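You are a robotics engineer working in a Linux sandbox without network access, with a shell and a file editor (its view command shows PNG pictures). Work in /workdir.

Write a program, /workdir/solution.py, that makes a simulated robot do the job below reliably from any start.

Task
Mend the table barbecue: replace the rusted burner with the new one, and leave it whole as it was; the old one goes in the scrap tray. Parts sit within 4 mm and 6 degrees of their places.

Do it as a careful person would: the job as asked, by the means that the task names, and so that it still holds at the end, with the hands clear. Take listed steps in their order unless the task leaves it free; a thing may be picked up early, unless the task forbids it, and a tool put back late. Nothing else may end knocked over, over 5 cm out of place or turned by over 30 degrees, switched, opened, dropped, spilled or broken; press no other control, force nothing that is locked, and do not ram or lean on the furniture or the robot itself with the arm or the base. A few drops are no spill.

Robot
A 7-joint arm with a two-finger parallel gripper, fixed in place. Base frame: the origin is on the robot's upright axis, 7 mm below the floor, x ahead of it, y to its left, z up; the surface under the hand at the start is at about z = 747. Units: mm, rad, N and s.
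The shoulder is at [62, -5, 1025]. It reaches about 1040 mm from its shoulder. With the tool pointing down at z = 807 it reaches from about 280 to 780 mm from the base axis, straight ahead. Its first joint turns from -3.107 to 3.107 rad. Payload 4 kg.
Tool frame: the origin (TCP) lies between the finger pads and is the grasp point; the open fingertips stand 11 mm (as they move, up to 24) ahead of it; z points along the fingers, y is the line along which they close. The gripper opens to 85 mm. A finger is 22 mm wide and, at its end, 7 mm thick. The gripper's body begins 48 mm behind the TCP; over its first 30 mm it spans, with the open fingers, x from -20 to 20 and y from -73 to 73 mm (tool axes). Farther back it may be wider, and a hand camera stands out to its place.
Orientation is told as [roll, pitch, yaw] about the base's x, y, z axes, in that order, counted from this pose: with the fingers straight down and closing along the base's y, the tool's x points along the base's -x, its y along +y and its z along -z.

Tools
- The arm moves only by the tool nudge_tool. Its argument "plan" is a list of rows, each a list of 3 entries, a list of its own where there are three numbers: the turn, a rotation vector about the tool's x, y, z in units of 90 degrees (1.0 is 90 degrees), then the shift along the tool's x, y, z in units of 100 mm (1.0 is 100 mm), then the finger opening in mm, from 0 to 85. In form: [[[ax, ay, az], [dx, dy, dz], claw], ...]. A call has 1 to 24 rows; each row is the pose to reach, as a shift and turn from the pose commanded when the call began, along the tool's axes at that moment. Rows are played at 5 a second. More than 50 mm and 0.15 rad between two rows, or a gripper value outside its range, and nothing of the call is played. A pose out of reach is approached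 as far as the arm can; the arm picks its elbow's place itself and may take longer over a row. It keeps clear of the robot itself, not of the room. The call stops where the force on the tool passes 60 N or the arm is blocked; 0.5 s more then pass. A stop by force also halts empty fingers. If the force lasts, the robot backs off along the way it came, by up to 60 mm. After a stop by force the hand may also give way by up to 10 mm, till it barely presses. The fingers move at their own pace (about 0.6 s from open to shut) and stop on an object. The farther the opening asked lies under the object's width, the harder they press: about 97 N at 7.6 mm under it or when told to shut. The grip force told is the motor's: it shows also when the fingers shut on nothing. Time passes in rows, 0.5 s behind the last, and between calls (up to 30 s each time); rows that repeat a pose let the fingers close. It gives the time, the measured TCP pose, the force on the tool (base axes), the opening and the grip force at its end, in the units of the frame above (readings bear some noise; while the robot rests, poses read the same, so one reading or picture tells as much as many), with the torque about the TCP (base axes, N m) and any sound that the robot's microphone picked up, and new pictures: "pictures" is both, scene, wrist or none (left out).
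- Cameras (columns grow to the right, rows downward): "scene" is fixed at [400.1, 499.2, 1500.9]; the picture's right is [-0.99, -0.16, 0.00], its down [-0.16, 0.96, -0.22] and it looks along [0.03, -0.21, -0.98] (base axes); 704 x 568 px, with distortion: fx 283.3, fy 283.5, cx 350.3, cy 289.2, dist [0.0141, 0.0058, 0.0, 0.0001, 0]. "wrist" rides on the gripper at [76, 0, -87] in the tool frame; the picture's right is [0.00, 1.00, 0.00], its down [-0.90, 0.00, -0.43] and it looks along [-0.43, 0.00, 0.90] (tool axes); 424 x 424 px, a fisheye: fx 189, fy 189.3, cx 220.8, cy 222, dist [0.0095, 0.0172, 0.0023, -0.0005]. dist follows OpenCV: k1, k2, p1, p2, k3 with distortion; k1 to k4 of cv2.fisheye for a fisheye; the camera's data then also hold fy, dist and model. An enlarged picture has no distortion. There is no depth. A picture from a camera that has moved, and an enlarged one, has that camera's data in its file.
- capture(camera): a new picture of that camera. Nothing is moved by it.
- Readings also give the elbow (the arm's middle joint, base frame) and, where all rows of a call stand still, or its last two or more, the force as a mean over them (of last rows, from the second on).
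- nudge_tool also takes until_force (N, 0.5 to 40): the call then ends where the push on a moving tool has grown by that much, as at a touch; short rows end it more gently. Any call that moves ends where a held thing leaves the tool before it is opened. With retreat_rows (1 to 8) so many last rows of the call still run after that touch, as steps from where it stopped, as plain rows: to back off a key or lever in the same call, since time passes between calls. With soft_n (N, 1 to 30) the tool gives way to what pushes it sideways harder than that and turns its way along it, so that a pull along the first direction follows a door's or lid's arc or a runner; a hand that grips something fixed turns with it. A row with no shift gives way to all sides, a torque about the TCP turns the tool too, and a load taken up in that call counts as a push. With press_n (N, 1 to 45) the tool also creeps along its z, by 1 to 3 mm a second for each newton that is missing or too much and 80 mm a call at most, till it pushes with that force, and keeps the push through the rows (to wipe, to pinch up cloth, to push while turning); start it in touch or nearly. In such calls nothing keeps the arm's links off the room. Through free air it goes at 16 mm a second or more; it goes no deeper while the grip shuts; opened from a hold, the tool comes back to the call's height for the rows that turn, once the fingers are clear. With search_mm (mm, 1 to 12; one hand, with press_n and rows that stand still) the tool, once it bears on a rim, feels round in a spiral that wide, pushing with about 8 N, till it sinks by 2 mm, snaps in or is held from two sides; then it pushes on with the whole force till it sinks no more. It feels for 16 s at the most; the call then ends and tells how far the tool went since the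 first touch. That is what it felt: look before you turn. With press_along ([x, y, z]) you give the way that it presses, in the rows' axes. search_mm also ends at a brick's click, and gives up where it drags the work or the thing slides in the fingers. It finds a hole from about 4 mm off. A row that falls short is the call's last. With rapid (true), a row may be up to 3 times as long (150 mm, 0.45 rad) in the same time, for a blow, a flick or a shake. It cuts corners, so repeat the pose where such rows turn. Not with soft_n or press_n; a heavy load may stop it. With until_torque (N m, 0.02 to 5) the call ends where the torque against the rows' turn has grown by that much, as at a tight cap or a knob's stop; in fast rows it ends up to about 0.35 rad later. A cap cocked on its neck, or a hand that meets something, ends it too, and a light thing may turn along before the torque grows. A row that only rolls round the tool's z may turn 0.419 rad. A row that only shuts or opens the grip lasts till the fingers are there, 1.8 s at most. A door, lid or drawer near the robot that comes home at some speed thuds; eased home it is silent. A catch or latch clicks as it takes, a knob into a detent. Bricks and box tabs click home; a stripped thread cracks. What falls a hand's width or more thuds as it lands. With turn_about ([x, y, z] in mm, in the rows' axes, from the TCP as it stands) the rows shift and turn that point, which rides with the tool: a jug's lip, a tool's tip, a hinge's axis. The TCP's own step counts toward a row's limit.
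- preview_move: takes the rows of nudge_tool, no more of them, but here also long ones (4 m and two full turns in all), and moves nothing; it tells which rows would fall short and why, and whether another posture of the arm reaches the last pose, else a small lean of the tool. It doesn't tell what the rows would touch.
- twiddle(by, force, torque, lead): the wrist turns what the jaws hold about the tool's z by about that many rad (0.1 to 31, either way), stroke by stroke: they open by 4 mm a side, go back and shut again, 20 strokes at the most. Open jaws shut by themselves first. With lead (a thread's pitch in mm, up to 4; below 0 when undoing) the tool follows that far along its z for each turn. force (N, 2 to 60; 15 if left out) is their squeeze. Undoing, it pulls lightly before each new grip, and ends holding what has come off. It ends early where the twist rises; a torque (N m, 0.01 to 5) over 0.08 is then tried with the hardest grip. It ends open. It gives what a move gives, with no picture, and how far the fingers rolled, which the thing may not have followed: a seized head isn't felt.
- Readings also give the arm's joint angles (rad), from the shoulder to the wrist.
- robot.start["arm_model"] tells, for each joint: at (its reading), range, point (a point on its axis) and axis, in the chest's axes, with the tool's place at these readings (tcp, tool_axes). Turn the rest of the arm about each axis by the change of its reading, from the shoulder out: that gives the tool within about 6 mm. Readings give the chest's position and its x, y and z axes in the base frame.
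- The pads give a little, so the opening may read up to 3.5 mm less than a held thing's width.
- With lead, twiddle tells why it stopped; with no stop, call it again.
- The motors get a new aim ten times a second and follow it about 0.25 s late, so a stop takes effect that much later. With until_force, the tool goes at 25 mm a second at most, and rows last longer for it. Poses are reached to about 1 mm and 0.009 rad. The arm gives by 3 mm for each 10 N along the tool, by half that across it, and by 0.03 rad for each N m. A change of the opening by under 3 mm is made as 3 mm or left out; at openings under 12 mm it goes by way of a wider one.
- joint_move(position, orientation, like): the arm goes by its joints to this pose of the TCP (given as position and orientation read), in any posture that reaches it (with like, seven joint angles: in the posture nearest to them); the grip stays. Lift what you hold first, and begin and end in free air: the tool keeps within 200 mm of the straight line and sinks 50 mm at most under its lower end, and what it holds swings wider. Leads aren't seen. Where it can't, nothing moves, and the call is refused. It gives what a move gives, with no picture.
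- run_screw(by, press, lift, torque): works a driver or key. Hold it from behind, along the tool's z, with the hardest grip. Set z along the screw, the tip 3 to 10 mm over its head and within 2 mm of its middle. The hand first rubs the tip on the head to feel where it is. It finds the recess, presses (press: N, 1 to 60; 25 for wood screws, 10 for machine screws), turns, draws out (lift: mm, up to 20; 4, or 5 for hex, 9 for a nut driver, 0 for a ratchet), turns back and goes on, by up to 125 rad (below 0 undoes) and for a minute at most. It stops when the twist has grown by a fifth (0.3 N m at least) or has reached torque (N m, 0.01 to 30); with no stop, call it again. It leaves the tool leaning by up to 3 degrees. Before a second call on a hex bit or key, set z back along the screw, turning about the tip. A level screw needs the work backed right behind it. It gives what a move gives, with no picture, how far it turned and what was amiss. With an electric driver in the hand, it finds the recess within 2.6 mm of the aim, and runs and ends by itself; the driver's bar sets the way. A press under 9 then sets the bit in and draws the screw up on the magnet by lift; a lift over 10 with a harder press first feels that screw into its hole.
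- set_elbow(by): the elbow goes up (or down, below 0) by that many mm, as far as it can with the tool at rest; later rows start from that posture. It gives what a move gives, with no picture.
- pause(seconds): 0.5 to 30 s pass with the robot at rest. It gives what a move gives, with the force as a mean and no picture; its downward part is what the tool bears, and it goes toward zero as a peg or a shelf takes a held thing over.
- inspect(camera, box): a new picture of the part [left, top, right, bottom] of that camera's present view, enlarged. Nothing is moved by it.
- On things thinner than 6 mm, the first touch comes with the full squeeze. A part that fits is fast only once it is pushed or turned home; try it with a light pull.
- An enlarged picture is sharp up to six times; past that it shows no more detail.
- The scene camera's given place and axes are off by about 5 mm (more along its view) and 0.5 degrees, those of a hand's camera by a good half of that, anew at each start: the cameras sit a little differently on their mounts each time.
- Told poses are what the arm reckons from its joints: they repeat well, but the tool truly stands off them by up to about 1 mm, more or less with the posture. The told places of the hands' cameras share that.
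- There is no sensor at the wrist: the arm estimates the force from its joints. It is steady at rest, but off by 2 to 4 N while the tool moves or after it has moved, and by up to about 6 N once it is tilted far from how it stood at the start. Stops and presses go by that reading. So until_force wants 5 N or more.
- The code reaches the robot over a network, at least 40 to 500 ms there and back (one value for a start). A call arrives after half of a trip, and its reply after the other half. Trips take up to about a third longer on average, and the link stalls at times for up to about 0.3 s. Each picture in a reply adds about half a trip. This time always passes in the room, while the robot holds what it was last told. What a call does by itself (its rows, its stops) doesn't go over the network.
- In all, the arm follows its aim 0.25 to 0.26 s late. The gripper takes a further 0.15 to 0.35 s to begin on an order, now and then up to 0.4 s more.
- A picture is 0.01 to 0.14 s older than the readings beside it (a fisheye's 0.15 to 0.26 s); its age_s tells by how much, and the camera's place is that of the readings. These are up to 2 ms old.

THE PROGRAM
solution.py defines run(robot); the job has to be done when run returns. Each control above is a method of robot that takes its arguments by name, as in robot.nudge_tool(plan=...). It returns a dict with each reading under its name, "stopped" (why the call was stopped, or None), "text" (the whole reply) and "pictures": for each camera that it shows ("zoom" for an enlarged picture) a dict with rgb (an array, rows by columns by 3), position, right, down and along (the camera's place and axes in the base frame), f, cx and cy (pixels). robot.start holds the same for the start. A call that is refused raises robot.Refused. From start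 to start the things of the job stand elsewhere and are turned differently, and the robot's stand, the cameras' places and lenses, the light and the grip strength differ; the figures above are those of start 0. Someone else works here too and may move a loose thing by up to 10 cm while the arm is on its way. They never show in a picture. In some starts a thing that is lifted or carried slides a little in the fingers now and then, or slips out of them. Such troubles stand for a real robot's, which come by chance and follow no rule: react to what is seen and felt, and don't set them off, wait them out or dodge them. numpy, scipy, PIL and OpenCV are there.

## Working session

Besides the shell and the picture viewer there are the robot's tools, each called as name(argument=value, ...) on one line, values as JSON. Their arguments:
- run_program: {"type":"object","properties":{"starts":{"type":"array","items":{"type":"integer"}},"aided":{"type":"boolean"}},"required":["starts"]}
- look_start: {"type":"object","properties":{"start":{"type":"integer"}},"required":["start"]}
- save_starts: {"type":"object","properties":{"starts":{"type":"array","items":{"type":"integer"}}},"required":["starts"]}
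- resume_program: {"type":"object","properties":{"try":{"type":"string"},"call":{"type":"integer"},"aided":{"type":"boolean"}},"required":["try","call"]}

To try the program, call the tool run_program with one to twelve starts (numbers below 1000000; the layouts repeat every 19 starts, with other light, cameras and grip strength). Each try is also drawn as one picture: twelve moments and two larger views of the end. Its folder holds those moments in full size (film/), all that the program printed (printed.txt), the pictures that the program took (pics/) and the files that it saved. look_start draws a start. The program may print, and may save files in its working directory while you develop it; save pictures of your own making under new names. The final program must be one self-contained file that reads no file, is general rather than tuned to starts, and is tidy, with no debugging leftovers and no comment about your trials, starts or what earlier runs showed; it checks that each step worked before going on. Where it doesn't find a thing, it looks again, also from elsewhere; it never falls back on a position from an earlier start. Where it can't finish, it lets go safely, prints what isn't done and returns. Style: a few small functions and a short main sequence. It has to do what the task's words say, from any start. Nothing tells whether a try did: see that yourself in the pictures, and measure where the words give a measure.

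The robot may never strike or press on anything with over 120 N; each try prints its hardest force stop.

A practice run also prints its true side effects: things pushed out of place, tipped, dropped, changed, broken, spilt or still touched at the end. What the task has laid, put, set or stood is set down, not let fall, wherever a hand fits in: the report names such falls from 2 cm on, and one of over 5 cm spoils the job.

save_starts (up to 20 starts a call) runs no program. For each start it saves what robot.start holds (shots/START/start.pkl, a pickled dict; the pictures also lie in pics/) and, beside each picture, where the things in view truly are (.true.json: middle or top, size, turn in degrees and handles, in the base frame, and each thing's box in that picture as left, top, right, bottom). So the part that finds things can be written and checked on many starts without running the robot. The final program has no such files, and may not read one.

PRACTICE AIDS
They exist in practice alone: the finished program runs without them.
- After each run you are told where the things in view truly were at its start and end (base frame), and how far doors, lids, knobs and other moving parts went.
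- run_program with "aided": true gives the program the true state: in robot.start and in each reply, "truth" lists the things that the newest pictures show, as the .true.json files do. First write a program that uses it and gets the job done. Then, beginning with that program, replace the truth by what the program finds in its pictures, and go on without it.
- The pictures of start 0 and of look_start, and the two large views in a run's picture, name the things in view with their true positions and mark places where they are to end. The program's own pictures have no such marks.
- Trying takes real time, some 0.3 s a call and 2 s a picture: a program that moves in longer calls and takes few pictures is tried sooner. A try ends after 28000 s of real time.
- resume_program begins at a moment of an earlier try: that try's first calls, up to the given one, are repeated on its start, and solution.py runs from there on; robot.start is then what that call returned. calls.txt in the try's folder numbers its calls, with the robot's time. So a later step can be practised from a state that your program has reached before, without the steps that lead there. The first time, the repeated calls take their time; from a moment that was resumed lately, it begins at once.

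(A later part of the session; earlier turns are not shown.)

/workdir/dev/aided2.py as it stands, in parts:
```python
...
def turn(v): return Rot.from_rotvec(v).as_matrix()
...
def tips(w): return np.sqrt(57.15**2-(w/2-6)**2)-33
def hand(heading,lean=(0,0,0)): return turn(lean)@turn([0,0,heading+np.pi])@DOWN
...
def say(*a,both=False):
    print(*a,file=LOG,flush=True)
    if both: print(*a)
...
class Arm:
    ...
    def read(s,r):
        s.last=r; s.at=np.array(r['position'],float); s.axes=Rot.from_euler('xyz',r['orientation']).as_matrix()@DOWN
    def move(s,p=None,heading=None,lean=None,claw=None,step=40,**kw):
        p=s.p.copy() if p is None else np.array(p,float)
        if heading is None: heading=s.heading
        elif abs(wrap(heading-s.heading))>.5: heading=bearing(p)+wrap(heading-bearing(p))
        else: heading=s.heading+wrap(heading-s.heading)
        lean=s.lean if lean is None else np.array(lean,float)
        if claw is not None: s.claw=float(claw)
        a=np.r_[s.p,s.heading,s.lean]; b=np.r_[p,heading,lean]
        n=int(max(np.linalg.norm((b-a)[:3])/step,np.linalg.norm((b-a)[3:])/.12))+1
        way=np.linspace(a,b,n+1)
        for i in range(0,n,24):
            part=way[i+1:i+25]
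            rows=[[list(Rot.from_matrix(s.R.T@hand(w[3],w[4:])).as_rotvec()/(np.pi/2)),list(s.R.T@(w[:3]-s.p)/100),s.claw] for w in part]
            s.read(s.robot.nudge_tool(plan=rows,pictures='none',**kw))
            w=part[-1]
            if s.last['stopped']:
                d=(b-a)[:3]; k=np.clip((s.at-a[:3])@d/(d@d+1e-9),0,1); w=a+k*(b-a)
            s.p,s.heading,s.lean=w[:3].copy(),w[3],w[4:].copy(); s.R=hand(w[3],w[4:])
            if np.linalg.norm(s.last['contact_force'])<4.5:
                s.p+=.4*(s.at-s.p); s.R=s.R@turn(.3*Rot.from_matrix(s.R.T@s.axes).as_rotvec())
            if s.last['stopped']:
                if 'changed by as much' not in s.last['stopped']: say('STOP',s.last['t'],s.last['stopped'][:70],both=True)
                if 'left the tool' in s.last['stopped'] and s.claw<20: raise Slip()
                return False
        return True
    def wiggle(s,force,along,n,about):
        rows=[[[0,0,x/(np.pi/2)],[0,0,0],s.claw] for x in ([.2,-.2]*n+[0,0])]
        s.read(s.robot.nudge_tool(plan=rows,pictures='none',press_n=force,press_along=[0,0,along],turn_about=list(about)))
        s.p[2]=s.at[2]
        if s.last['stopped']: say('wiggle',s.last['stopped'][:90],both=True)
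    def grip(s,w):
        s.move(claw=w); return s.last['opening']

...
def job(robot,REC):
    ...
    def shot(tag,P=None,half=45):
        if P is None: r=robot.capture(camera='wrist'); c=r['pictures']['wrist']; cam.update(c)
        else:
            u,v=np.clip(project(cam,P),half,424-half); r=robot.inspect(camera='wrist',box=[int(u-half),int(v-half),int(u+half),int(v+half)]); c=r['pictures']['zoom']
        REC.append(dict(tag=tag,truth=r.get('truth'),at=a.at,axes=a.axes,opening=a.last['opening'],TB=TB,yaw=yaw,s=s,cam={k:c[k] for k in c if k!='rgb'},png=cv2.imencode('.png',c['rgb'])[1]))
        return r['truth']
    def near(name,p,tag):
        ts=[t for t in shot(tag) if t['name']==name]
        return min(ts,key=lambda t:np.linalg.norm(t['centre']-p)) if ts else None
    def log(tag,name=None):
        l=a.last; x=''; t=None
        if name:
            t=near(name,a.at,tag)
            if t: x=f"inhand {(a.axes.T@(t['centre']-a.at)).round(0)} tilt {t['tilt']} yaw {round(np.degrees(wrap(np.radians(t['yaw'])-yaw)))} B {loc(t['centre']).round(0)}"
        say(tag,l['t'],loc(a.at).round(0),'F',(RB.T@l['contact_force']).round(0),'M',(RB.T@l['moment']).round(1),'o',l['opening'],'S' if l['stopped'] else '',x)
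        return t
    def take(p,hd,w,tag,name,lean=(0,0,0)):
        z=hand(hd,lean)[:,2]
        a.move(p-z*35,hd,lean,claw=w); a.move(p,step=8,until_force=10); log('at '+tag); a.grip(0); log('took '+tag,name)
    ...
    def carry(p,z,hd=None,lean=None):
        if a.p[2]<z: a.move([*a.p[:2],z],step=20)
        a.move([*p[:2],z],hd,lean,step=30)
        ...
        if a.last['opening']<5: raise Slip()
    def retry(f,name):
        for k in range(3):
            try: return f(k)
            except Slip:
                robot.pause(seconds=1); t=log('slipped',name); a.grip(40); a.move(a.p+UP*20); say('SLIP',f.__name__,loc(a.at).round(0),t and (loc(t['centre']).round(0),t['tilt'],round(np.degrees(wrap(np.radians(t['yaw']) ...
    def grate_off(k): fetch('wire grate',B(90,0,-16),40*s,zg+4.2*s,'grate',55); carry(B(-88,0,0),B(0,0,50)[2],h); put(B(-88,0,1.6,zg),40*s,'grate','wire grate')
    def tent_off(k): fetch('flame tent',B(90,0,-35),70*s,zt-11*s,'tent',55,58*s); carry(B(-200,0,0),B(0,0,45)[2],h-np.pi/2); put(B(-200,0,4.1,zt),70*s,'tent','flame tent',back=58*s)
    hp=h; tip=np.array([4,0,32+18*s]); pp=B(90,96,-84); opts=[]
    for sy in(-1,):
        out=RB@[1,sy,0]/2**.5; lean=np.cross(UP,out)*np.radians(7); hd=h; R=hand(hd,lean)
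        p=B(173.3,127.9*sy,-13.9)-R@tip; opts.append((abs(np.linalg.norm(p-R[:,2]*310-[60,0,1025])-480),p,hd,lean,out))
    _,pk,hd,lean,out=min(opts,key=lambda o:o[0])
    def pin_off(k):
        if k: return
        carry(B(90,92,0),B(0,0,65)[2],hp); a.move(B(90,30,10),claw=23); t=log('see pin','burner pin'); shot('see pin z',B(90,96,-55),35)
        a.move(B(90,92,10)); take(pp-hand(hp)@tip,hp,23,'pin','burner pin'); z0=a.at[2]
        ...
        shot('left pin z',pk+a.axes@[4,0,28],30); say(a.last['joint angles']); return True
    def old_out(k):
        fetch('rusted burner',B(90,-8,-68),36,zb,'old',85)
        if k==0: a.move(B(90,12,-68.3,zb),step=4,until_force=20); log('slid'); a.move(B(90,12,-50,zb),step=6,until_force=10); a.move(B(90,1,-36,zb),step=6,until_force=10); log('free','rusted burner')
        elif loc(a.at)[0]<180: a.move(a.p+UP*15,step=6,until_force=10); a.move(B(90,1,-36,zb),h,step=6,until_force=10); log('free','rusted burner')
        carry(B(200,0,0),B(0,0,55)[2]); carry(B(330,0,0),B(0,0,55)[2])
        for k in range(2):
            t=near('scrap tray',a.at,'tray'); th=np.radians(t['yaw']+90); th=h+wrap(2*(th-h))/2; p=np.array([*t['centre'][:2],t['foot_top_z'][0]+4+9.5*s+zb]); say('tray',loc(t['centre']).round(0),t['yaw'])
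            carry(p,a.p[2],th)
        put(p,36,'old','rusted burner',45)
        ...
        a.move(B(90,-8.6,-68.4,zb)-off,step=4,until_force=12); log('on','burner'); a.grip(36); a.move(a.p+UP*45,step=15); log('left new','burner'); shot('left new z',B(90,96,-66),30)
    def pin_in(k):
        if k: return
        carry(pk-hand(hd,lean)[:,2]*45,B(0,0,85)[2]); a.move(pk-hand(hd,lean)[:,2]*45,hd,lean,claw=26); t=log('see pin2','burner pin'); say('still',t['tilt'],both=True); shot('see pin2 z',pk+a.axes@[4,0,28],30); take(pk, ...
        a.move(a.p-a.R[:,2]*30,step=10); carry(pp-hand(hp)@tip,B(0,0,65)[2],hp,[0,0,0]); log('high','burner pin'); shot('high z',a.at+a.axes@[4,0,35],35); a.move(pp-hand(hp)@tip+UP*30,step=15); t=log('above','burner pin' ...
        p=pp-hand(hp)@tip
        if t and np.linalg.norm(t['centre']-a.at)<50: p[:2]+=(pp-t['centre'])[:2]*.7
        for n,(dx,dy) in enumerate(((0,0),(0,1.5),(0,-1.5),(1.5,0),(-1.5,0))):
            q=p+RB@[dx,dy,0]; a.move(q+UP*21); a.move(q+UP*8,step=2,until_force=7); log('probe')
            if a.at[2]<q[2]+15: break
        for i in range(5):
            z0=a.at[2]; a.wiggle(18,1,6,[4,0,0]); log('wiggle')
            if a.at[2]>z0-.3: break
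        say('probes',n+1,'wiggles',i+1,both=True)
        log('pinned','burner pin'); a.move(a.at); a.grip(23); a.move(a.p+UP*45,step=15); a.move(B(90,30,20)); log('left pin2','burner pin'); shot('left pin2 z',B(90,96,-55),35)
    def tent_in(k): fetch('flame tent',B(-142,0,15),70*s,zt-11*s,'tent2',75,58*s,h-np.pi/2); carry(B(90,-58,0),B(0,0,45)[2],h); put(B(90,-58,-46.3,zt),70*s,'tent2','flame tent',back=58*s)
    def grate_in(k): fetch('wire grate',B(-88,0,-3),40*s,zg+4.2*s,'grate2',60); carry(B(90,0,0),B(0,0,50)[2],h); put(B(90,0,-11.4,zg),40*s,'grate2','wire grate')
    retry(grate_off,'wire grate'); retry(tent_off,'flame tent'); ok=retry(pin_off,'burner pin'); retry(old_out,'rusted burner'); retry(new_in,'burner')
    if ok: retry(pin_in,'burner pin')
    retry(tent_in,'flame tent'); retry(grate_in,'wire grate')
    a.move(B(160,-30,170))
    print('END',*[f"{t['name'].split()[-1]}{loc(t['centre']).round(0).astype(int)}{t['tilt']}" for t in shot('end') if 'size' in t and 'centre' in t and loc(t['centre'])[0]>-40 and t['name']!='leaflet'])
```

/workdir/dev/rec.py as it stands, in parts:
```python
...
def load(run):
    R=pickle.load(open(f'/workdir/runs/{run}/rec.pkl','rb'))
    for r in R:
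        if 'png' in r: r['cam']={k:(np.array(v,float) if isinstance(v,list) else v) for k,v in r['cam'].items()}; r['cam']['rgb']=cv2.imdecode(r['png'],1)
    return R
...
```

View /workdir/pics/a.png

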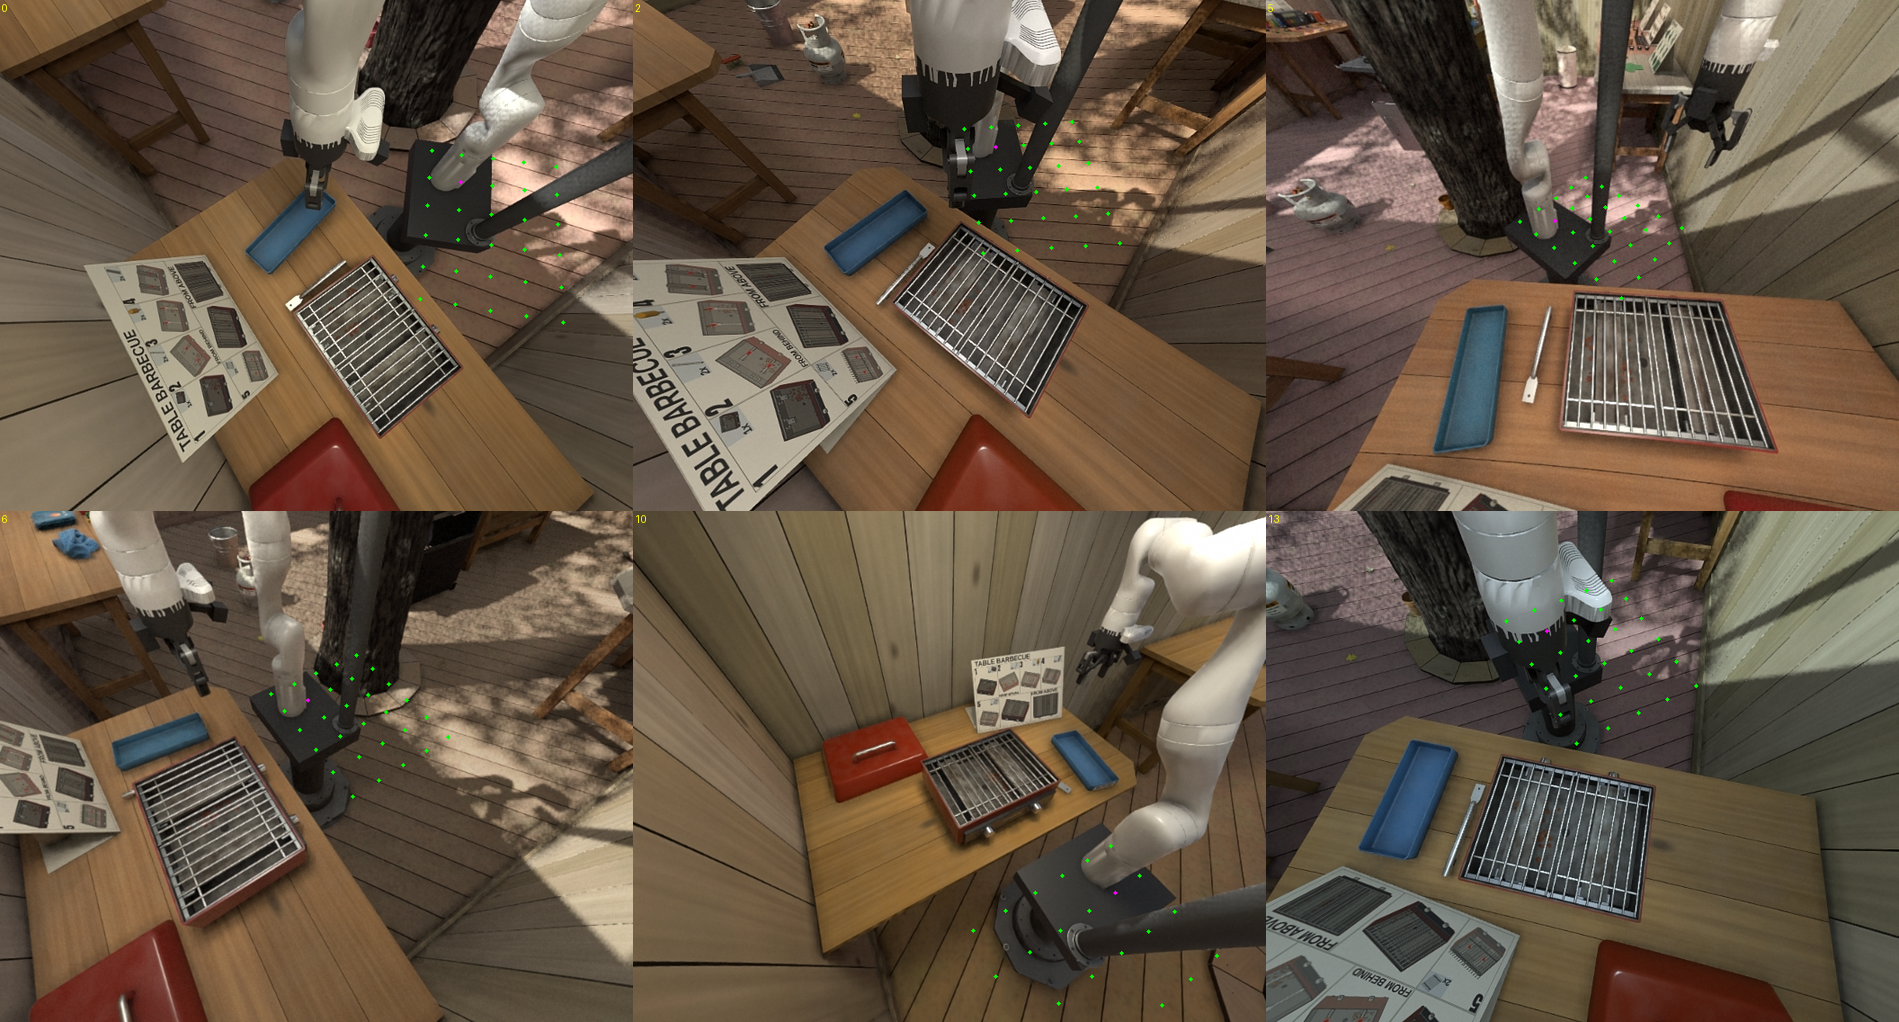

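```bash
cd /workdir; grep -h "pin" runs/020_start{4,6,9,11}/printed.txt | cut -c1-200 | head; python3 - <<'E'
import sys; sys.path.insert(0,'dev')
from rec import *
for n in (4,6,9,11,12):
    R=load(f'020_start{n}')
    for r in R[::-1]:
        p=[t for t in r['truth'] if t['name']=='burner pin']
        if p: print(n,r['tag'],p); break
E
python3 - <<'E'
s=open('/workdir/dev/aided2.py').read()
s=s.replace("""                s.p+=.4*(s.at-s.p); s.R=s.R@turn(.3*Rot.from_matrix(s.R.T@s.axes).as_rotvec())
""","""                e=s.at-s.p; f=Rot.from_matrix(s.R.T@s.axes).as_rotvec()
                if np.linalg.norm(e)>3 or np.linalg.norm(f)>.03: say('OFF',s.last['t'],e.round(1),f.round(2),s.last['joint angles'],s.last['text'][:150],both=True)
                s.p+=e*(1 if np.linalg.norm(e)>1.5 else .4); s.R=s.R@turn(f*(1 if np.linalg.norm(f)>.02 else .3))
""")
s=s.replace("""        rows=[[[0,0,x/(np.pi/2)],[0,0,0],s.claw] for x in ([.2,-.2]*n+[0,0])]
        s.read(s.robot.nudge_tool(plan=rows,pictures='none',press_n=force,press_along=[0,0,along],turn_about=list(about)))""",
"""        ax=s.R.T@UP
        rows=[[list(ax*x/(np.pi/2)),[0,0,0],s.claw] for x in ([.13,0,-.13,0]*5+[0,0])]
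        s.read(s.robot.nudge_tool(plan=rows,pictures='none',press_n=force,press_along=list(-ax*along),turn_about=list(about)))""")
a=s.index("    hp=h; tip="); b=s.index("    def old_out")
s=s[:a]+'''    C=np.sqrt(.5); Ls=np.cross(UP,-RB[:,1])*np.pi/4; Rs=hand(h,Ls); G=np.array([11,0,tips(14)])-7.5*np.array([C,0,C]); seat=B(90,96,-48.5)
    tt=yaw-np.radians(70); Lt=np.cross(UP,[np.cos(tt),np.sin(tt),0])*np.pi/4; Rt=hand(tt,Lt); park=B(-182,0,-128.6,7.5)+RB@[-120,-70,0]
    J=lambda:(a.last['joint angles'],a.last['elbow'])
    def pin_off(k):
        if k: return
        carry(B(90,40,0),B(0,0,65)[2],h); p=seat-Rs@G
        a.move(p-Rs[:,2]*90,h,Ls,claw=24); log('see pin','burner pin'); say(*J()); take(p,h,24,'pin','burner pin',Ls); z0=a.at[2]
        for i in range(8):
            a.wiggle(12,-1,6,G); log('wiggle')
            if a.at[2]>z0+17: break
        say('pin wiggles',i+1,both=True)
        a.move(p+UP*30,step=10); log('pulled','burner pin'); shot('pulled z',a.at+a.axes@[-5,0,30],35)
        a.move(B(90,20,70)); a.move(B(-100,-120,70),h+2); say(*J()); p=park-Rt@G; a.move([*p[:2],B(0,0,70)[2]],tt,Lt); say(*J())
        a.move(p+UP*15,until_force=12); log('over pin','burner pin'); say(*J(),both=True); a.move(p-UP*2,step=3,until_force=5); log('pin down'); a.move(a.p+UP*.5); a.grip(24); a.move(a.p+UP*30,step=10); log('left pin','burner pin'); a.move(a.p+UP*60-Rt[:,2]*30); robot.pause(seconds=10); log('left pin','burner pin')
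        return True
    def pin_in(k):
        if k: return
        t=near('burner pin',a.at,'see pin2'); say(t,both=True); c=np.array(t['centre'],float); d=np.array([np.cos(tt),np.sin(tt),0]); c+=d*13*s; c[2]=park[2]-.5
        p=c-Rt@G; a.move(p+UP*15); a.move(p-UP*3,step=3,until_force=5); log('at pin2'); a.move(a.p+UP*(.7+(tips(14)-tips(24))*C)); a.grip(0); log('took pin2','burner pin')
        a.move([*a.p[:2],B(0,0,70)[2]]); a.move(B(-100,-120,70),h+2,Ls); a.move(B(90,20,70),h); p=seat-Rs@G; a.move(p+UP*30); t=log('above','burner pin'); shot('above z',a.at+a.axes@[-5,0,30],35)
        p[:2]+=(B(90,96,0)-t['centre'])[:2]*.7
        for n,(dx,dy) in enumerate(((0,0),(0,1.5),(0,-1.5),(1.5,0),(-1.5,0))):
            q=p+RB@[dx,dy,0]; a.move(q+UP*22); a.move(q+UP*8,step=2,until_force=7); log('probe')
            if a.at[2]<q[2]+15: break
        for i in range(5):
            z0=a.at[2]; a.wiggle(18,1,6,G); log('wiggle')
            if a.at[2]>z0-.3: break
        say('probes',n+1,'wiggles',i+1,both=True)
        log('pinned','burner pin'); a.move(a.at); a.grip(24); a.move(a.p-Rs[:,2]*60,step=15); log('left pin2','burner pin'); a.move(B(90,30,60),h,[0,0,0])
'''+s[b:s.index("    def pin_in",b)]+s[s.index("    def tent_in"):]
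s=s.replace("; retry(old_out,'rusted burner'); retry(new_in,'burner')","").replace("    retry(tent_in,'flame tent'); retry(grate_in,'wire grate')\n","")
open('/workdir/dev/aided3.py','w').write(s); open('/workdir/solution.py','w').write(s)
E
```

```text
pin wiggles 1
pin wiggles 1
END burner[ 89  -9 -69]0 tent[ 89   2 -32]2 grate[89  1 -9]3 pin[ 198 -214 -122]90 burner[ 378   50 -116]0 barbecue[  0  -7 -65]0 tray[ 378   49 -112]0
pin wiggles 1
pin wiggles 1
4 left new [{'name': 'burner pin', 'centre': [325.0, 241.0, 753.0], 'size': [13.0, 13.0, 42.0], 'yaw': -30.0, 'tilt': 90, 'foot_top_z': [746.0, 760.0]}]
6 end [{'name': 'burner pin', 'centre': [223.0, 98.0, 747.0], 'size': [15.0, 15.0, 46.0], 'yaw': -76.0, 'tilt': 90, 'foot_top_z': [738.0, 755.0]}]
9 over tent2 [{'name': 'burner pin', 'centre': [760.0, -213.0, 813.0], 'size': [15.0, 15.0, 47.0], 'yaw': -131.0, 'tilt': 0, 'foot_top_z': [789.0, 836.0]}]
11 left new [{'name': 'burner pin', 'centre': [348.0, 264.0, 764.0], 'size': [13.0, 13.0, 42.0], 'yaw': -75.0, 'tilt': 174, 'foot_top_z': [742.0, 786.0]}]
12 left new [{'name': 'burner pin', 'centre': [277.0, 81.0, 748.0], 'size': [14.0, 14.0, 44.0], 'yaw': -64.0, 'tilt': 90, 'foot_top_z': [738.0, 757.0]}]
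```

run_program(starts=[2,13,14,6], aided=true)

```text
start 2: the program ran to its end; ended at 188 s after 91 calls; force stops 0; side effects: none; picture: runs/021_start2/film.png
truly, at the start (base frame, mm): burner middle [317.0, 450.0, 745.0], turned 137.0 degrees; flame tent middle [60.0, 625.0, 823.0], turned -42.0 degrees; flame tent middle [185.0, 513.0, 823.0], turned -42.0 degrees; wire grate middle [60.0, 625.0, 842.0], turned -42.0 degrees; wire grate middle [185.0, 513.0, 842.0], turned -42.0 degrees; scrap top [395.0, 317.0, 740.0], turned -52.0 degrees; second barbecue dial middle [86.0, 403.0, 793.0], turned to 0.0 degrees (shut 0.0, open 90.0); table barbecue middle [119.0, 565.0, 796.0], turned -42.0 degrees; first barbecue dial middle [-39.0, 515.0, 793.0], turned to 0.0 degrees (shut 0.0, open 90.0); scrap tray middle [395.0, 317.0, 753.0], turned -52.0 degrees
truly, at the end (base frame, mm): burner middle [317.0, 450.0, 745.0], turned 137.0 degrees; flame tent middle [60.0, 625.0, 823.0], turned -42.0 degrees; flame tent middle [25.0, 657.0, 871.0], turned -132.0 degrees; wire grate middle [60.0, 625.0, 842.0], turned -42.0 degrees; wire grate middle [61.0, 624.0, 854.0], turned -42.0 degrees; burner pin middle [246.0, 581.0, 798.0], turned -69.0 degrees; rusted burner middle [180.0, 508.0, 792.0], turned -42.0 degrees; scrap top [395.0, 317.0, 740.0], turned -52.0 degrees; table barbecue middle [119.0, 565.0, 796.0], turned -42.0 degrees; scrap tray middle [395.0, 317.0, 753.0], turned -52.0 degrees; leaflet middle [572.0, 605.0, 876.0], turned -45.0 degrees
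truly, parts that move: second barbecue dial turns from 0 (shut) to 90 (open) degrees: 0 at the start, 0 to 0 on the way, 0 at the end; first barbecue dial turns from 0 (shut) to 90 (open) degrees: 0 at the start, 0 to 0 on the way, 0 at the end
pin wiggles 4
[1.698, 1.244, -0.82, 1.333, 1.868, 1.147, 1.157] [16.9, 395.1, 1164.0]
{'name': 'burner pin', 'centre': [-132.0, 722.0, 742.0], 'size': [13.0, 13.0, 41.0], 'yaw': 158.0, 'tilt': 90, 'foot_top_z': [734.0, 751.0]}
probes 1 wiggles 3
OFF 182.7 [  1.4   0.6 -12.6] [ 0.   -0.03 -0.01] [0.956, 0.878, -0.906, 2.063, 1.93, 1.093, -2.255] t: 182.7
position: [206.3, 536.2, 849.4]
orientation: [0.003, 0.754, -2.295]
contact_force: [-0.5, 0.1, -2.6]
moment: [0.12, -0.11, 0.09]
opening: 23.
END burner[ 240   44 -119]0 pin[ 90  98 -63]1 burner[ 89  -7 -69]0 barbecue[  0  -6 -65]0 tray[ 397   -6 -111]0

start 13: the program crashed; ended at 91 s after 56 calls; force stops 0; side effects: tg pin is still touched; picture: runs/021_start13/film.png
truly, at the start (base frame, mm): burner middle [444.0, 475.0, 747.0], turned 139.0 degrees; flame tent middle [168.0, 656.0, 825.0], turned -40.0 degrees; flame tent middle [296.0, 548.0, 825.0], turned -40.0 degrees; wire grate middle [168.0, 656.0, 843.0], turned -40.0 degrees; wire grate middle [296.0, 548.0, 843.0], turned -40.0 degrees; scrap top [524.0, 349.0, 742.0], turned -39.0 degrees; second barbecue dial middle [202.0, 435.0, 795.0], turned to -0.0 degrees (shut 0.0, open 90.0); first barbecue dial middle [73.0, 542.0, 795.0], turned to -0.0 degrees (shut 0.0, open 90.0); table barbecue middle [229.0, 598.0, 798.0], turned -40.0 degrees
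truly, at the end (base frame, mm): burner middle [444.0, 475.0, 747.0], turned 139.0 degrees; flame tent middle [168.0, 655.0, 825.0], turned -40.0 degrees; flame tent middle [132.0, 683.0, 872.0], turned -130.0 degrees; wire grate middle [168.0, 655.0, 843.0], turned -40.0 degrees; wire grate middle [170.0, 655.0, 855.0], turned -40.0 degrees; burner pin middle [101.0, 597.0, 903.0], turned 87.0 degrees; rusted burner middle [292.0, 542.0, 794.0], turned -41.0 degrees; scrap top [524.0, 349.0, 742.0], turned -39.0 degrees; first barbecue dial middle [73.0, 542.0, 795.0], turned to 0.0 degrees (shut 0.0, open 90.0); table barbecue middle [229.0, 597.0, 798.0], turned -40.0 degrees; second barbecue dial middle [202.0, 435.0, 795.0], turned to 0.0 degrees (shut 0.0, open 90.0)
truly, parts that move: second barbecue dial turns from 0 (shut) to 90 (open) degrees: -0 at the start, -0 to -0 on the way, 0 at the end; first barbecue dial turns from 0 (shut) to 90 (open) degrees: -0 at the start, -0 to -0 on the way, 0 at the end
0.17, 0.1]
opening: 52.4
OFF 60.2 [ 0.5 -3.2 -0.2] [0. 0. 0.] [1.541, 1.335, 0.812, 0.023, -0.805, 1.787, -2.227] t: 60.2
position: [90.0, 718.7, 873.2]
orientation: [-0.005, 0.0, 2.438]
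contact_force: [-1.2, -1.5, 1.5]
mean force: [-1.39, -1.33, 2.28]
moment: [0.
OFF 61.1 [  0.    0.4 -45. ] [0. 0. 0.] [1.541, 1.335, 0.812, 0.023, -0.805, 1.787, -2.227] t: 61.1
position: [90.0, 718.7, 873.2]
orientation: [-0.005, 0.0, 2.438]
contact_force: [-1.2, -1.5, 1.4]
moment: [0.31, -0.18, 0.17]
opening: 65.3
gr
OFF 63.0 [ -0.7  -1.3 -29.8] [ 0.01 -0.    0.  ] [1.548, 1.311, 0.827, 0.037, -0.815, 1.796, -2.222] t: 63.0
position: [89.3, 717.4, 888.2]
orientation: [-0.011, -0.004, 2.438]
contact_force: [-1.7, -1.1, -0.5]
moment: [0.2, -0.47, -0.03]
opening: 65.
pin wiggles 1
OFF 91.1 [ 1.222e+02 -1.442e+02 -1.000e-01] [ 0.22 -0.14  1.33] [1.351, 0.703, -0.747, 1.859, -1.557, -1.059, 3.06] t: 91.1
position: [84.5, 581.9, 922.6]
orientation: [0.731, -0.33, -0.339]
contact_force: [-0.9, -1.5, -0.1]
moment: [0.44, -0.05, -0.32]
opening: 12.
Traceback (most recent call last):
  File "solution.py", line 63, in run
    try: job(robot,REC)
         ~~~^^^^^^^^^^^
  File "solution.py", line 191, in job
    retry(grate_off,'wire grate'); retry(tent_off,'flame tent'); ok=retry(pin_off,'burner pin')
                                                                    ~~~~~^^^^^^^^^^^^^^^^^^^^^^
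  File "solution.py", line 124, in retry
    try: return f(k)
                ~^^^
  File "solution.py", line 142, in pin_off
    a.move(p+UP*15,until_force=12); log('over pin','burner pin'); say(*J(),both=True); a.move(p-UP*2,step=3,until_force=5); log('pin down'); a.move(a.p+UP*.5); a.grip(24); a.move(a.p+UP*30,step=10); log('left pin','burner pin'); a.move(a.p+UP*60-Rt[:,2]*30); robot.pause(seconds=10); log('left pin','burner pin')
    ~~~~~~^^^^^^^^^^^^^^^^^^^^^^^^
  File "solution.py", line 33, in move
    s.read(s.robot.nudge_tool(plan=rows,pictures='none',**kw))
           ~~~~~~~~~~~~~~~~~~^^^^^^^^^^^^^^^^^^^^^^^^^^^^^^^^
Refused: row 1 steps farther than a row can; nothing moved

start 14: the program crashed; ended at 17 s after 11 calls; force stops 0; side effects: none; picture: runs/021_start14/film.png
truly, at the start (base frame, mm): burner middle [415.0, 282.0, 811.0], turned -92.0 degrees; burner middle [343.0, -57.0, 756.0], turned -98.0 degrees; flame tent middle [424.0, 282.0, 847.0], turned -92.0 degrees; flame tent middle [418.0, 89.0, 847.0], turned -92.0 degrees; wire grate middle [424.0, 282.0, 868.0], turned -92.0 degrees; wire grate middle [418.0, 89.0, 868.0], turned -92.0 degrees; scrap top [401.0, -189.0, 750.0], turned -92.0 degrees; table barbecue middle [415.0, 186.0, 815.0], turned -92.0 degrees; second barbecue dial middle [249.0, 95.0, 812.0], turned to 0.0 degrees (shut 0.0, open 90.0); scrap tray middle [401.0, -189.0, 765.0], turned -92.0 degrees; leaflet middle [725.0, -194.0, 871.0], turned -92.0 degrees; first barbecue dial middle [255.0, 287.0, 812.0], turned to 0.0 degrees (shut 0.0, open 90.0)
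truly, at the end (base frame, mm): flame tent middle [424.0, 282.0, 847.0], turned -92.0 degrees; flame tent middle [418.0, 89.0, 847.0], turned -92.0 degrees; wire grate middle [424.0, 282.0, 868.0], turned -92.0 degrees; wire grate middle [418.0, 89.0, 868.0], turned -92.0 degrees; scrap top [401.0, -189.0, 750.0], turned -92.0 degrees; table barbecue middle [415.0, 186.0, 815.0], turned -92.0 degrees; first barbecue dial middle [255.0, 287.0, 812.0], turned to 0.0 degrees (shut 0.0, open 90.0); second barbecue dial middle [249.0, 95.0, 812.0], turned to 0.0 degrees (shut 0.0, open 90.0)
truly, parts that move: second barbecue dial turns from 0 (shut) to 90 (open) degrees: 0 at the start, 0 to 0 on the way, 0 at the end; first barbecue dial turns from 0 (shut) to 90 (open) degrees: 0 at the start, 0 to 0 on the way, 0 at the end
OFF 17.1 [  0.2 -19.6   0.8] [ 0.05 -0.11 -0.35] [3.061, -0.848, 1.585, 1.648, 0.953, 1.792, -2.506] t: 17.1
position: [405.1, 213.5, 997.9]
orientation: [0.085, 0.288, 2.178]
contact_force: [-1.5, -0.2, -0.3]
moment: [-0.17, -0.02, 0.05]
opening: 85.
Traceback (most recent call last):
  File "solution.py", line 63, in run
    try: job(robot,REC)
         ~~~^^^^^^^^^^^
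  File "solution.py", line 111, in job
    carry(B(280,0,0),B(0,0,110)[2],h,[0,0,0]); shot('side')
    ~~~~~^^^^^^^^^^^^^^^^^^^^^^^^^^^^^^^^^^^^
  File "solution.py", line 100, in carry
    if a.p[2]<z: a.move([*a.p[:2],z],step=20)
                 ~~~~~~^^^^^^^^^^^^^^^^^^^^^^
  File "solution.py", line 33, in move
    s.read(s.robot.nudge_tool(plan=rows,pictures='none',**kw))
           ~~~~~~~~~~~~~~~~~~^^^^^^^^^^^^^^^^^^^^^^^^^^^^^^^^
Refused: row 1 steps farther than a row can; nothing moved

start 6: the program ran to its end; ended at 159 s after 93 calls; force stops 0; side effects: none; picture: runs/021_start6/film.png
truly, at the start (base frame, mm): burner middle [532.0, 46.0, 749.0], turned 85.0 degrees; flame tent middle [450.0, 391.0, 836.0], turned -91.0 degrees; flame tent middle [446.0, 205.0, 836.0], turned -91.0 degrees; wire grate middle [450.0, 391.0, 857.0], turned -91.0 degrees; wire grate middle [446.0, 205.0, 857.0], turned -91.0 degrees; scrap top [491.0, -94.0, 743.0], turned -96.0 degrees; second barbecue dial middle [282.0, 209.0, 803.0], turned to 0.0 degrees (shut 0.0, open 90.0); table barbecue middle [442.0, 298.0, 806.0], turned -91.0 degrees; first barbecue dial middle [286.0, 395.0, 803.0], turned to 0.0 degrees (shut 0.0, open 90.0)
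truly, at the end (base frame, mm): burner middle [532.0, 46.0, 749.0], turned 85.0 degrees; flame tent middle [450.0, 391.0, 836.0], turned -91.0 degrees; flame tent middle [450.0, 448.0, 888.0], turned 178.0 degrees; wire grate middle [450.0, 391.0, 857.0], turned -91.0 degrees; wire grate middle [450.0, 391.0, 870.0], turned -91.0 degrees; burner pin middle [546.0, 204.0, 808.0], turned -100.0 degrees; rusted burner middle [437.0, 206.0, 802.0], turned -91.0 degrees; scrap top [491.0, -94.0, 743.0], turned -96.0 degrees; second barbecue dial middle [283.0, 209.0, 803.0], turned to 0.0 degrees (shut 0.0, open 90.0); table barbecue middle [442.0, 299.0, 806.0], turned -91.0 degrees; first barbecue dial middle [287.0, 394.0, 803.0], turned to 0.0 degrees (shut 0.0, open 90.0); scrap tray middle [491.0, -94.0, 757.0], turned -96.0 degrees
truly, parts that move: second barbecue dial turns from 0 (shut) to 90 (open) degrees: 0 at the start, 0 to 0 on the way, 0 at the end; first barbecue dial turns from 0 (shut) to 90 (open) degrees: 0 at the start, 0 to 0 on the way, 0 at the end
pin wiggles 2
[1.18, 1.044, -0.332, 1.484, 1.564, 0.892, 0.935] [203.0, 333.1, 1238.8]
{'name': 'burner pin', 'centre': [399.0, 613.0, 747.0], 'size': [15.0, 15.0, 46.0], 'yaw': 110.0, 'tilt': 90, 'foot_top_z': [738.0, 756.0]}
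probes 1 wiggles 4
OFF 154.4 [  0.2  -0.3 -10.2] [-0. -0. -0.] [0.557, 0.571, -0.297, 2.342, 2.032, 0.771, -2.719] t: 154.4
position: [486.8, 203.1, 860.3]
orientation: [0.002, 0.782, 3.124]
contact_force: [1.6, -0.4, 0.3]
moment: [0.19, 0.18, -0.26]
opening: 23.9

END burner[ 242   86 -120]0 pin[ 89  96 -63]0 burner[ 89  -9 -69]0 barbecue[ -1  -6 -65]0 tray[ 378   49 -112]0
```

```bash
cd /workdir; for s in 2 6 13 14; do echo "== $s"; grep -vE "^(position|orient|contact|moment|open|mean|gr$|$)" runs/021_start$s/log.txt | grep -E "pin|wiggle|probe|^\[|cal|above|pulled" | cut -c1-165; done; python3 - <<'E'
import pickle
for n in range(19):
    s=pickle.load(open(f'shots/{n}/start.pkl','rb')); print(n,s['position'],s['orientation'],s['joint angles'])
E
```

```text
== 2
cal [ 21. -74. 121.] [ 0.5 -0.3 -0. ] [1.648, 0.363, -0.056, 1.758, 0.456, 0.801, -1.141]
cal [ 93. -19. 120.] [-0.   0.  -0.1] [0.639, 0.51, -0.728, 1.682, 0.01, 0.801, 0.876]
cal [-53. -19. 119.] [-0.1 -0.  -0.4] [1.798, 0.944, 0.251, 0.698, 0.155, 1.731, -2.075]
see pin 73.7 [90. 10. 30.] F [ 0. -1. -3.] M [0.1 0.  0.2] o 24.3  inhand [ -3.   0. 119.] tilt 0 yaw 0 B [ 90.  98. -63.]
[0.916, 0.859, -1.061, 2.119, 1.89, 1.229, -2.248] [258.0, 245.2, 1304.1]
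at pin 77.7 [ 90.  77. -40.] F [-0. -1. -2.] M [ 0.1 -0.2  0.2] o 24.0  
took pin 79.2 [ 90.  78. -39.] F [-0. -1. -2.] M [ 0.2 -0.   0.2] o 13.1  inhand [-3.  0. 29.] tilt 0 yaw 0 B [ 90.  98. -63.]
wiggle 84.9 [ 90.  78. -37.] F [  2.  -2. -13.] M [-0.1 -0.   0.3] o 13.1  
wiggle 90.1 [ 90.  78. -36.] F [  2.   0. -12.] M [-0.1  0.   0.3] o 13.1  
wiggle 95.3 [ 90.  78. -34.] F [ -1.  -1. -12.] M [-0.1 -0.1 -0.1] o 13.1  
wiggle 100.5 [ 89.  78. -10.] F [ 0.  1. -3.] M [0.  0.  0.2] o 13.1  
pin wiggles 4
pulled 101.5 [90. 78. -6.] F [ 0.  0. -3.] M [-0.1 -0.   0.2] o 13.1  inhand [-4. -0. 28.] tilt 1 yaw 1 B [ 90.  96. -31.]
[1.517, 0.836, -0.969, 1.784, 1.538, 1.415, -0.262] [84.8, 308.0, 1310.9]
[1.663, 1.035, -0.937, 1.283, 1.665, 1.241, 1.407] [34.9, 358.1, 1243.9]
over pin 118.3 [-307.  -84.  -86.] F [ 0. -1. -3.] M [ 0.2 -0.   0.1] o 13.1  inhand [-3.  0. 29.] tilt 89 yaw -160 B [-316.  -62. -105.]
[1.698, 1.244, -0.82, 1.333, 1.868, 1.147, 1.157] [16.9, 395.1, 1164.0]
pin down 120.8 [-308.  -84. -103.] F [-2. -2.  1.] M [ 0.2 -0.  -0.1] o 13.1  
left pin 124.8 [-307.  -84.  -71.] F [-1. -0. -3.] M [ 0.1  0.1 -0. ] o 24.0  inhand [18. -3. 50.] tilt 90 yaw -160 B [-312.  -60. -123.]
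left pin 126.7 [-299. -105.   16.] F [-0. -0. -3.] M [0.2 0.  0. ] o 24.0  inhand [ 60.  -4. 122.] tilt 90 yaw -160 B [-312.  -60. -123.]
{'name': 'burner pin', 'centre': [-132.0, 722.0, 742.0], 'size': [13.0, 13.0, 41.0], 'yaw': 158.0, 'tilt': 90, 'foot_top_z': [734.0, 751.0]}
at pin2 142.3 [-304.  -82. -103.] F [ 0. -1. -0.] M [0.  0.  0.1] o 24.0 S 
took pin2 144.8 [-304.  -81. -102.] F [-0. -1. -2.] M [ 0.1  0.  -0.1] o 12.8  inhand [-1. -0. 29.] tilt 90 yaw -160 B [-312.  -60. -123.]
above 157.1 [90. 77. -6.] F [ 1. -0. -3.] M [0.2 0.1 0.2] o 12.8  inhand [-4.  0. 30.] tilt 0 yaw -26 B [ 90.  97. -32.]
probe 161.4 [ 90.  76. -26.] F [ 1. -3.  4.] M [0.1 0.1 0.1] o 12.8  
wiggle 166.6 [ 89.  78. -39.] F [ 2. -6. 18.] M [ 0.6 -0.2 -0. ] o 12.8  
wiggle 171.8 [ 89.  78. -39.] F [ 3. -5. 18.] M [ 0.6 -0.1  0.1] o 12.8  
wiggle 177.1 [ 90.  78. -39.] F [ 2. -5. 18.] M [ 0.4 -0.1 -0.1] o 12.8  
probes 1 wiggles 3
pinned 177.1 [ 90.  78. -39.] F [ 2. -5. 18.] M [ 0.4 -0.1 -0.1] o 12.8  inhand [-3.  0. 29.] tilt 1 yaw -27 B [ 90.  98. -63.]
left pin2 182.7 [90. 34. -8.] F [-0. -0. -3.] M [ 0.2 -0.   0.1] o 23.7  inhand [ 8. -0. 78.] tilt 1 yaw -27 B [ 90.  98. -63.]
== 6
cal [ 20. -67. 110.] [-0.1 -0.   0.2] [1.112, 0.18, 0.187, 1.953, 0.401, 0.81, -1.197]
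cal [ 86. -17. 108.] [-0.2 -0.  -0.3] [-0.215, 0.248, -0.576, 1.922, -0.288, 0.798, 1.129]
cal [-46. -17. 109.] [0.1 0.  0.2] [1.028, 0.707, 0.192, 1.11, 0.204, 1.581, -2.21]
see pin 62.5 [89. 17. 22.] F [ 2.  3. -1.] M [-0.2  0.4 -0.2] o 24.4  inhand [ -4.   1. 120.] tilt 0 yaw 0 B [ 90.  97. -63.]
[0.85, 0.415, 0.01, 2.372, 1.916, 0.597, -2.67] [176.0, 124.1, 1410.2]
at pin 65.7 [ 90.  79. -40.] F [ 0.  1. -1.] M [-0.1  0.1 -0.2] o 24.4  
took pin 66.9 [ 91.  80. -39.] F [3. 1. 2.] M [-0.   0.2 -0.1] o 14.3  inhand [-5. -1. 30.] tilt 1 yaw 0 B [ 90.  97. -63.]
wiggle 71.9 [ 90.  80. -34.] F [  2.   3. -10.] M [-0.6  0.3 -0.2] o 14.3  
wiggle 76.9 [91. 79. 38.] F [1. 1. 1.] M [-0.4  0.  -0.2] o 14.3  
pin wiggles 2
pulled 78.7 [ 90.  79. -11.] F [1. 1. 0.] M [-0.2  0.2 -0.2] o 14.3  inhand [-6. -2. 30.] tilt 1 yaw 0 B [ 88.  95. -36.]
[1.218, 0.524, -0.333, 1.894, 1.14, 1.11, -0.272] [137.1, 193.9, 1390.2]
[1.108, 0.794, -0.475, 1.403, 1.309, 1.04, 1.321] [198.0, 264.1, 1321.9]
over pin 94.4 [-294.  -76.  -90.] F [ 1.  1. -0.] M [-0.   0.3 -0.2] o 14.3  inhand [-5.  2. 30.] tilt 90 yaw -159 B [-304.  -53. -107.]
[1.18, 1.044, -0.332, 1.484, 1.564, 0.892, 0.935] [203.0, 333.1, 1238.8]
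pin down 96.3 [-295.  -76. -105.] F [0. 2. 3.] M [-0.4  0.1 -0.1] o 14.3  
left pin 99.6 [-295.  -76.  -76.] F [ 0.  2. -1.] M [-0.   0.1 -0.3] o 23.9  inhand [15.  1. 51.] tilt 90 yaw -159 B [-304.  -53. -122.]
left pin 100.9 [-287.  -96.    1.] F [-0.  2. -2.] M [-0.1 -0.1 -0.3] o 23.9  inhand [ 57.   1. 123.] tilt 90 yaw -159 B [-304.  -53. -122.]
{'name': 'burner pin', 'centre': [399.0, 613.0, 747.0], 'size': [15.0, 15.0, 46.0], 'yaw': 110.0, 'tilt': 90, 'foot_top_z': [738.0, 756.0]}
at pin2 115.0 [-296.  -73. -106.] F [2. 2. 1.] M [-0.3  0.2 -0. ] o 23.9 S 
took pin2 116.9 [-296.  -74. -105.] F [2. 3. 1.] M [-0.2  0.2 -0.1] o 14.3  inhand [-4.  2. 29.] tilt 90 yaw -160 B [-305.  -53. -122.]
above 127.4 [ 90.  79. -11.] F [ 2.  1. -1.] M [0.2 0.2 0.1] o 14.3  inhand [-4. -2. 29.] tilt 0 yaw -5 B [ 88.  96. -34.]
probe 130.6 [ 91.  78. -29.] F [3. 0. 4.] M [-0.2  0.3  0.2] o 14.3  
wiggle 135.6 [ 91.  80. -42.] F [ 2. -1. 16.] M [-0.   0.  -0.2] o 14.3  
wiggle 140.7 [ 91.  80. -43.] F [ 1. -1. 16.] M [ 0.3  0.1 -0.3] o 14.3  
wiggle 145.6 [ 91.  80. -43.] F [ 0. -1. 17.] M [ 0.2  0.  -0.2] o 14.3  
wiggle 150.6 [ 91.  80. -44.] F [ 1.  1. 18.] M [-0.1  0.1 -0. ] o 14.3  
probes 1 wiggles 4
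pinned 150.6 [ 91.  80. -44.] F [ 1.  1. 18.] M [-0.1  0.1 -0. ] o 14.3  inhand [-2. -2. 27.] tilt 0 yaw -9 B [ 89.  97. -63.]
left pin2 154.4 [ 91.  39. -12.] F [0. 2. 0.] M [-0.2  0.2 -0.3] o 23.9  inhand [ 5. -2. 79.] tilt 0 yaw -9 B [ 89.  96. -63.]
== 13
cal [ 20. -74. 122.] [-0.1  0.2  0.1] [1.691, 0.438, 0.386, 1.658, 0.037, 0.721, -0.52]
cal [ 93. -19. 121.] [-0.1 -0.   0.1] [0.801, 0.616, -0.279, 1.356, -0.253, 1.042, 1.265]
cal [-47. -31. 120.] [-0.1 -0.3 -0.3] [1.724, 1.005, 0.623, 0.63, -0.108, 1.702, -1.775]
see pin 69.0 [91. 10. 30.] F [-0. -1.  0.] M [ 0.1  0.2 -0.4] o 24.1  inhand [ -4.  -1. 118.] tilt 0 yaw 0 B [ 90.  97. -63.]
[1.6, 0.62, 0.405, 2.011, -0.572, -0.199, 0.117] [59.1, 246.8, 1366.0]
at pin 72.5 [ 90.  78. -38.] F [ 2. -2.  1.] M [ 0.3  0.4 -0.2] o 24.1  
took pin 73.9 [ 90.  78. -38.] F [ 1. -2.  0.] M [ 0.2  0.3 -0.1] o 12.9  inhand [-4.  0. 29.] tilt 0 yaw 0 B [ 90.  97. -63.]
wiggle 79.3 [90. 78. 48.] F [-1. -1.  2.] M [-0.1  0.1 -0.3] o 12.9  
pin wiggles 1
pulled 81.3 [90. 77. -6.] F [ 1. -1.  1.] M [-0.   0.4 -0.2] o 12.9  inhand [-3. -0. 29.] tilt 0 yaw 0 B [ 90.  97. -31.]
[1.695, 0.569, -0.201, 1.88, -1.752, -0.742, 3.054] [38.0, 225.0, 1379.9]
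[1.351, 0.703, -0.747, 1.859, -1.557, -1.059, 3.06] [126.1, 261.1, 1349.1]
== 14
cal [ 20. -65. 105.] [-0.1  0.3 -0.1] [1.494, -0.108, 0.653, 2.197, 0.513, 0.827, -1.185]
cal [ 84. -17. 105.] [-0.2  0.   0. ] [1.915, -0.71, 1.354, 2.051, 0.49, 0.986, 0.541]
cal [-26. -16. 105.] [0. 0. 0.] [3.061, -0.848, 1.585, 1.648, 0.953, 1.792, -2.506]
0 [433.9, 263.5, 1080.6] [0.0, 0.0, 0.0] [0.461, 0.363, -0.227, 1.309, 0.08, 1.478, 2.461]
1 [366.7, 310.5, 1060.4] [0.0, 0.0, 0.0] [0.796, 0.307, 0.01, 1.442, -0.003, 1.393, 2.356]
2 [193.3, 417.3, 1076.8] [0.0, 0.0, 0.0] [1.267, 0.304, 0.012, 1.395, -0.003, 1.443, 1.887]
3 [250.7, 385.5, 1096.4] [0.0, 0.0, 0.0] [1.237, 0.279, 0.18, 1.368, -0.049, 1.497, 2.079]
4 [359.7, 110.4, 1132.8] [0.0, 0.0, 0.0] [2.187, -0.445, 1.272, 1.597, 0.426, 1.674, 2.246]
5 [-96.9, 362.6, 1109.5] [-0.002, 0.0, 0.0] [1.307, 0.314, -0.939, 1.41, 0.251, 1.545, 0.913]
6 [342.6, 153.7, 1129.7] [0.0, 0.005, -0.002] [0.253, 0.028, -0.246, 1.564, 0.005, 1.555, 2.639]
7 [244.4, 354.3, 1074.3] [0.0, 0.0, 0.0] [1.054, 0.215, -0.042, 1.522, 0.009, 1.403, 2.044]
8 [345.8, 303.5, 1091.2] [0.002, 0.0, 0.0] [0.775, 0.251, -0.049, 1.422, 0.01, 1.468, 2.318]
9 [312.8, -337.5, 1047.6] [0.0, -0.002, 0.002] [-0.911, 0.278, 0.028, 1.525, -0.009, 1.339, -2.201]
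10 [491.5, -232.5, 1063.1] [0.0, 0.0, 0.0] [-0.127, 0.469, 0.62, 1.26, -0.265, 1.492, -2.426]
11 [436.3, 145.3, 1069.5] [0.0, 0.0, 0.0] [-0.304, 0.358, -0.949, 1.503, 0.291, 1.431, 2.484]
12 [448.2, -101.0, 1131.9] [0.0, -0.002, 0.0] [-0.017, 0.206, 0.316, 1.358, -0.065, 1.587, -2.817]
13 [162.4, 426.2, 1020.1] [0.002, 0.0, 0.0] [1.314, 0.335, -0.024, 1.536, 0.007, 1.271, 1.801]
14 [459.8, -1.7, 1087.1] [0.0, -0.002, 0.0] [0.948, 0.6, 1.67, 1.517, -0.6, 1.67, -2.466]
15 [385.0, 331.3, 1124.6] [0.0, 0.0, 0.0] [0.803, 0.365, 0.017, 1.155, -0.007, 1.621, 2.354]
16 [106.4, 361.1, 1095.4] [0.0, 0.0, 0.0] [1.415, 0.124, -0.028, 1.566, 0.003, 1.45, 1.698]
17 [271.1, 261.0, 1116.6] [0.0, 0.0, 0.002] [0.878, 0.052, -0.01, 1.58, 0.0, 1.511, 2.255]
18 [381.7, 312.1, 1062.1] [0.002, 0.0, -0.002] [0.773, 0.333, 0.01, 1.4, -0.005, 1.408, 2.377]
```

```bash
cd /workdir; cat > dev/t.py <<'E'
import pickle,numpy as np
from scipy.spatial.transform import Rotation as Rot
DOWN=np.diag([-1.,1,-1]); UP=np.array([0,0,1.]); SH=np.array([60,0,1025.])
def turn(v): return Rot.from_rotvec(v).as_matrix()
def wrap(a): return (a+np.pi)%(2*np.pi)-np.pi
def posture(p,R,swing):
    w=p-310*R[:,2]-SH; d=np.linalg.norm(w); n=w/d; side=np.cross(UP,n); side/=np.linalg.norm(side)
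    e=421*turn(n*swing)@turn(-side*np.arccos(np.clip((421**2+d*d-314**2)/(842*d),-1,1)))@n
    j1=np.arctan2(e[1],e[0]); j2=np.arccos(e[2]/421)
    if e[:2]@w[:2]<0: j1,j2=wrap(j1+np.pi),-j2
    A=Rot.from_euler('ZY',[j1,j2]); f=A.inv().apply(w-e); j3=np.arctan2(f[1],f[0]); j4=np.arccos(f[2]/np.linalg.norm(f))
    a,b,c=((A*Rot.from_euler('ZY',[j3,j4])).inv()*Rot.from_matrix(R)).as_euler('ZYZ')
    return np.array([j1,j2,-j3,j4,-a,b,wrap(np.pi-c)]),e+SH
for n in (0,1,4,5,10,14):
    s=pickle.load(open(f'shots/{n}/start.pkl','rb')); R=Rot.from_euler('xyz',s['orientation']).as_matrix()@DOWN
    sw=min(np.arange(-2,2,.01),key=lambda x:np.linalg.norm(posture(np.array(s['position']),R,x)[1]-s['elbow']))
    print(n,round(sw,2),posture(np.array(s['position']),R,sw)[0].round(2),s['joint angles'],s['chest position'])
E
python3 dev/t.py; python3 dev/rec.py 018_start0,021_start2,019_start5,019_start7,020_start1,020_start3,020_start6,020_start8,020_start9,020_start11,020_start12,021_start13 "overview,see tent2" 6 0.75
```

```text
0 0.13 [ 0.42  0.36 -0.29  1.31  0.1   1.48  2.44] [0.461, 0.363, -0.227, 1.309, 0.08, 1.478, 2.461] [0.1, -0.0, 1024.9]
1 0.02 [ 0.75  0.31 -0.05  1.44  0.02  1.39  2.33] [0.796, 0.307, 0.01, 1.442, -0.003, 1.393, 2.356] [-0.2, 0.0, 1024.8]
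4 0.73 [-0.89  0.43 -1.84  1.57  0.42  1.68  2.22] [2.187, -0.445, 1.272, 1.597, 0.426, 1.674, 2.246] [-0.1, 0.0, 1024.8]
5 0.37 [ 1.24  0.3  -1.03  1.43  0.26  1.55  0.89] [1.307, 0.314, -0.939, 1.41, 0.251, 1.545, 0.913] [-0.0, -0.1, 1025.0]
10 -0.31 [-0.16  0.48  0.57  1.24 -0.25  1.49 -2.44] [-0.127, 0.469, 0.62, 1.26, -0.265, 1.492, -2.426] [0.0, 0.3, 1025.0]
14 -0.91 [ 0.9   0.62  1.61  1.49 -0.62  1.66 -2.48] [0.948, 0.6, 1.67, 1.517, -0.6, 1.67, -2.466] [-0.1, 0.1, 1024.9]
```

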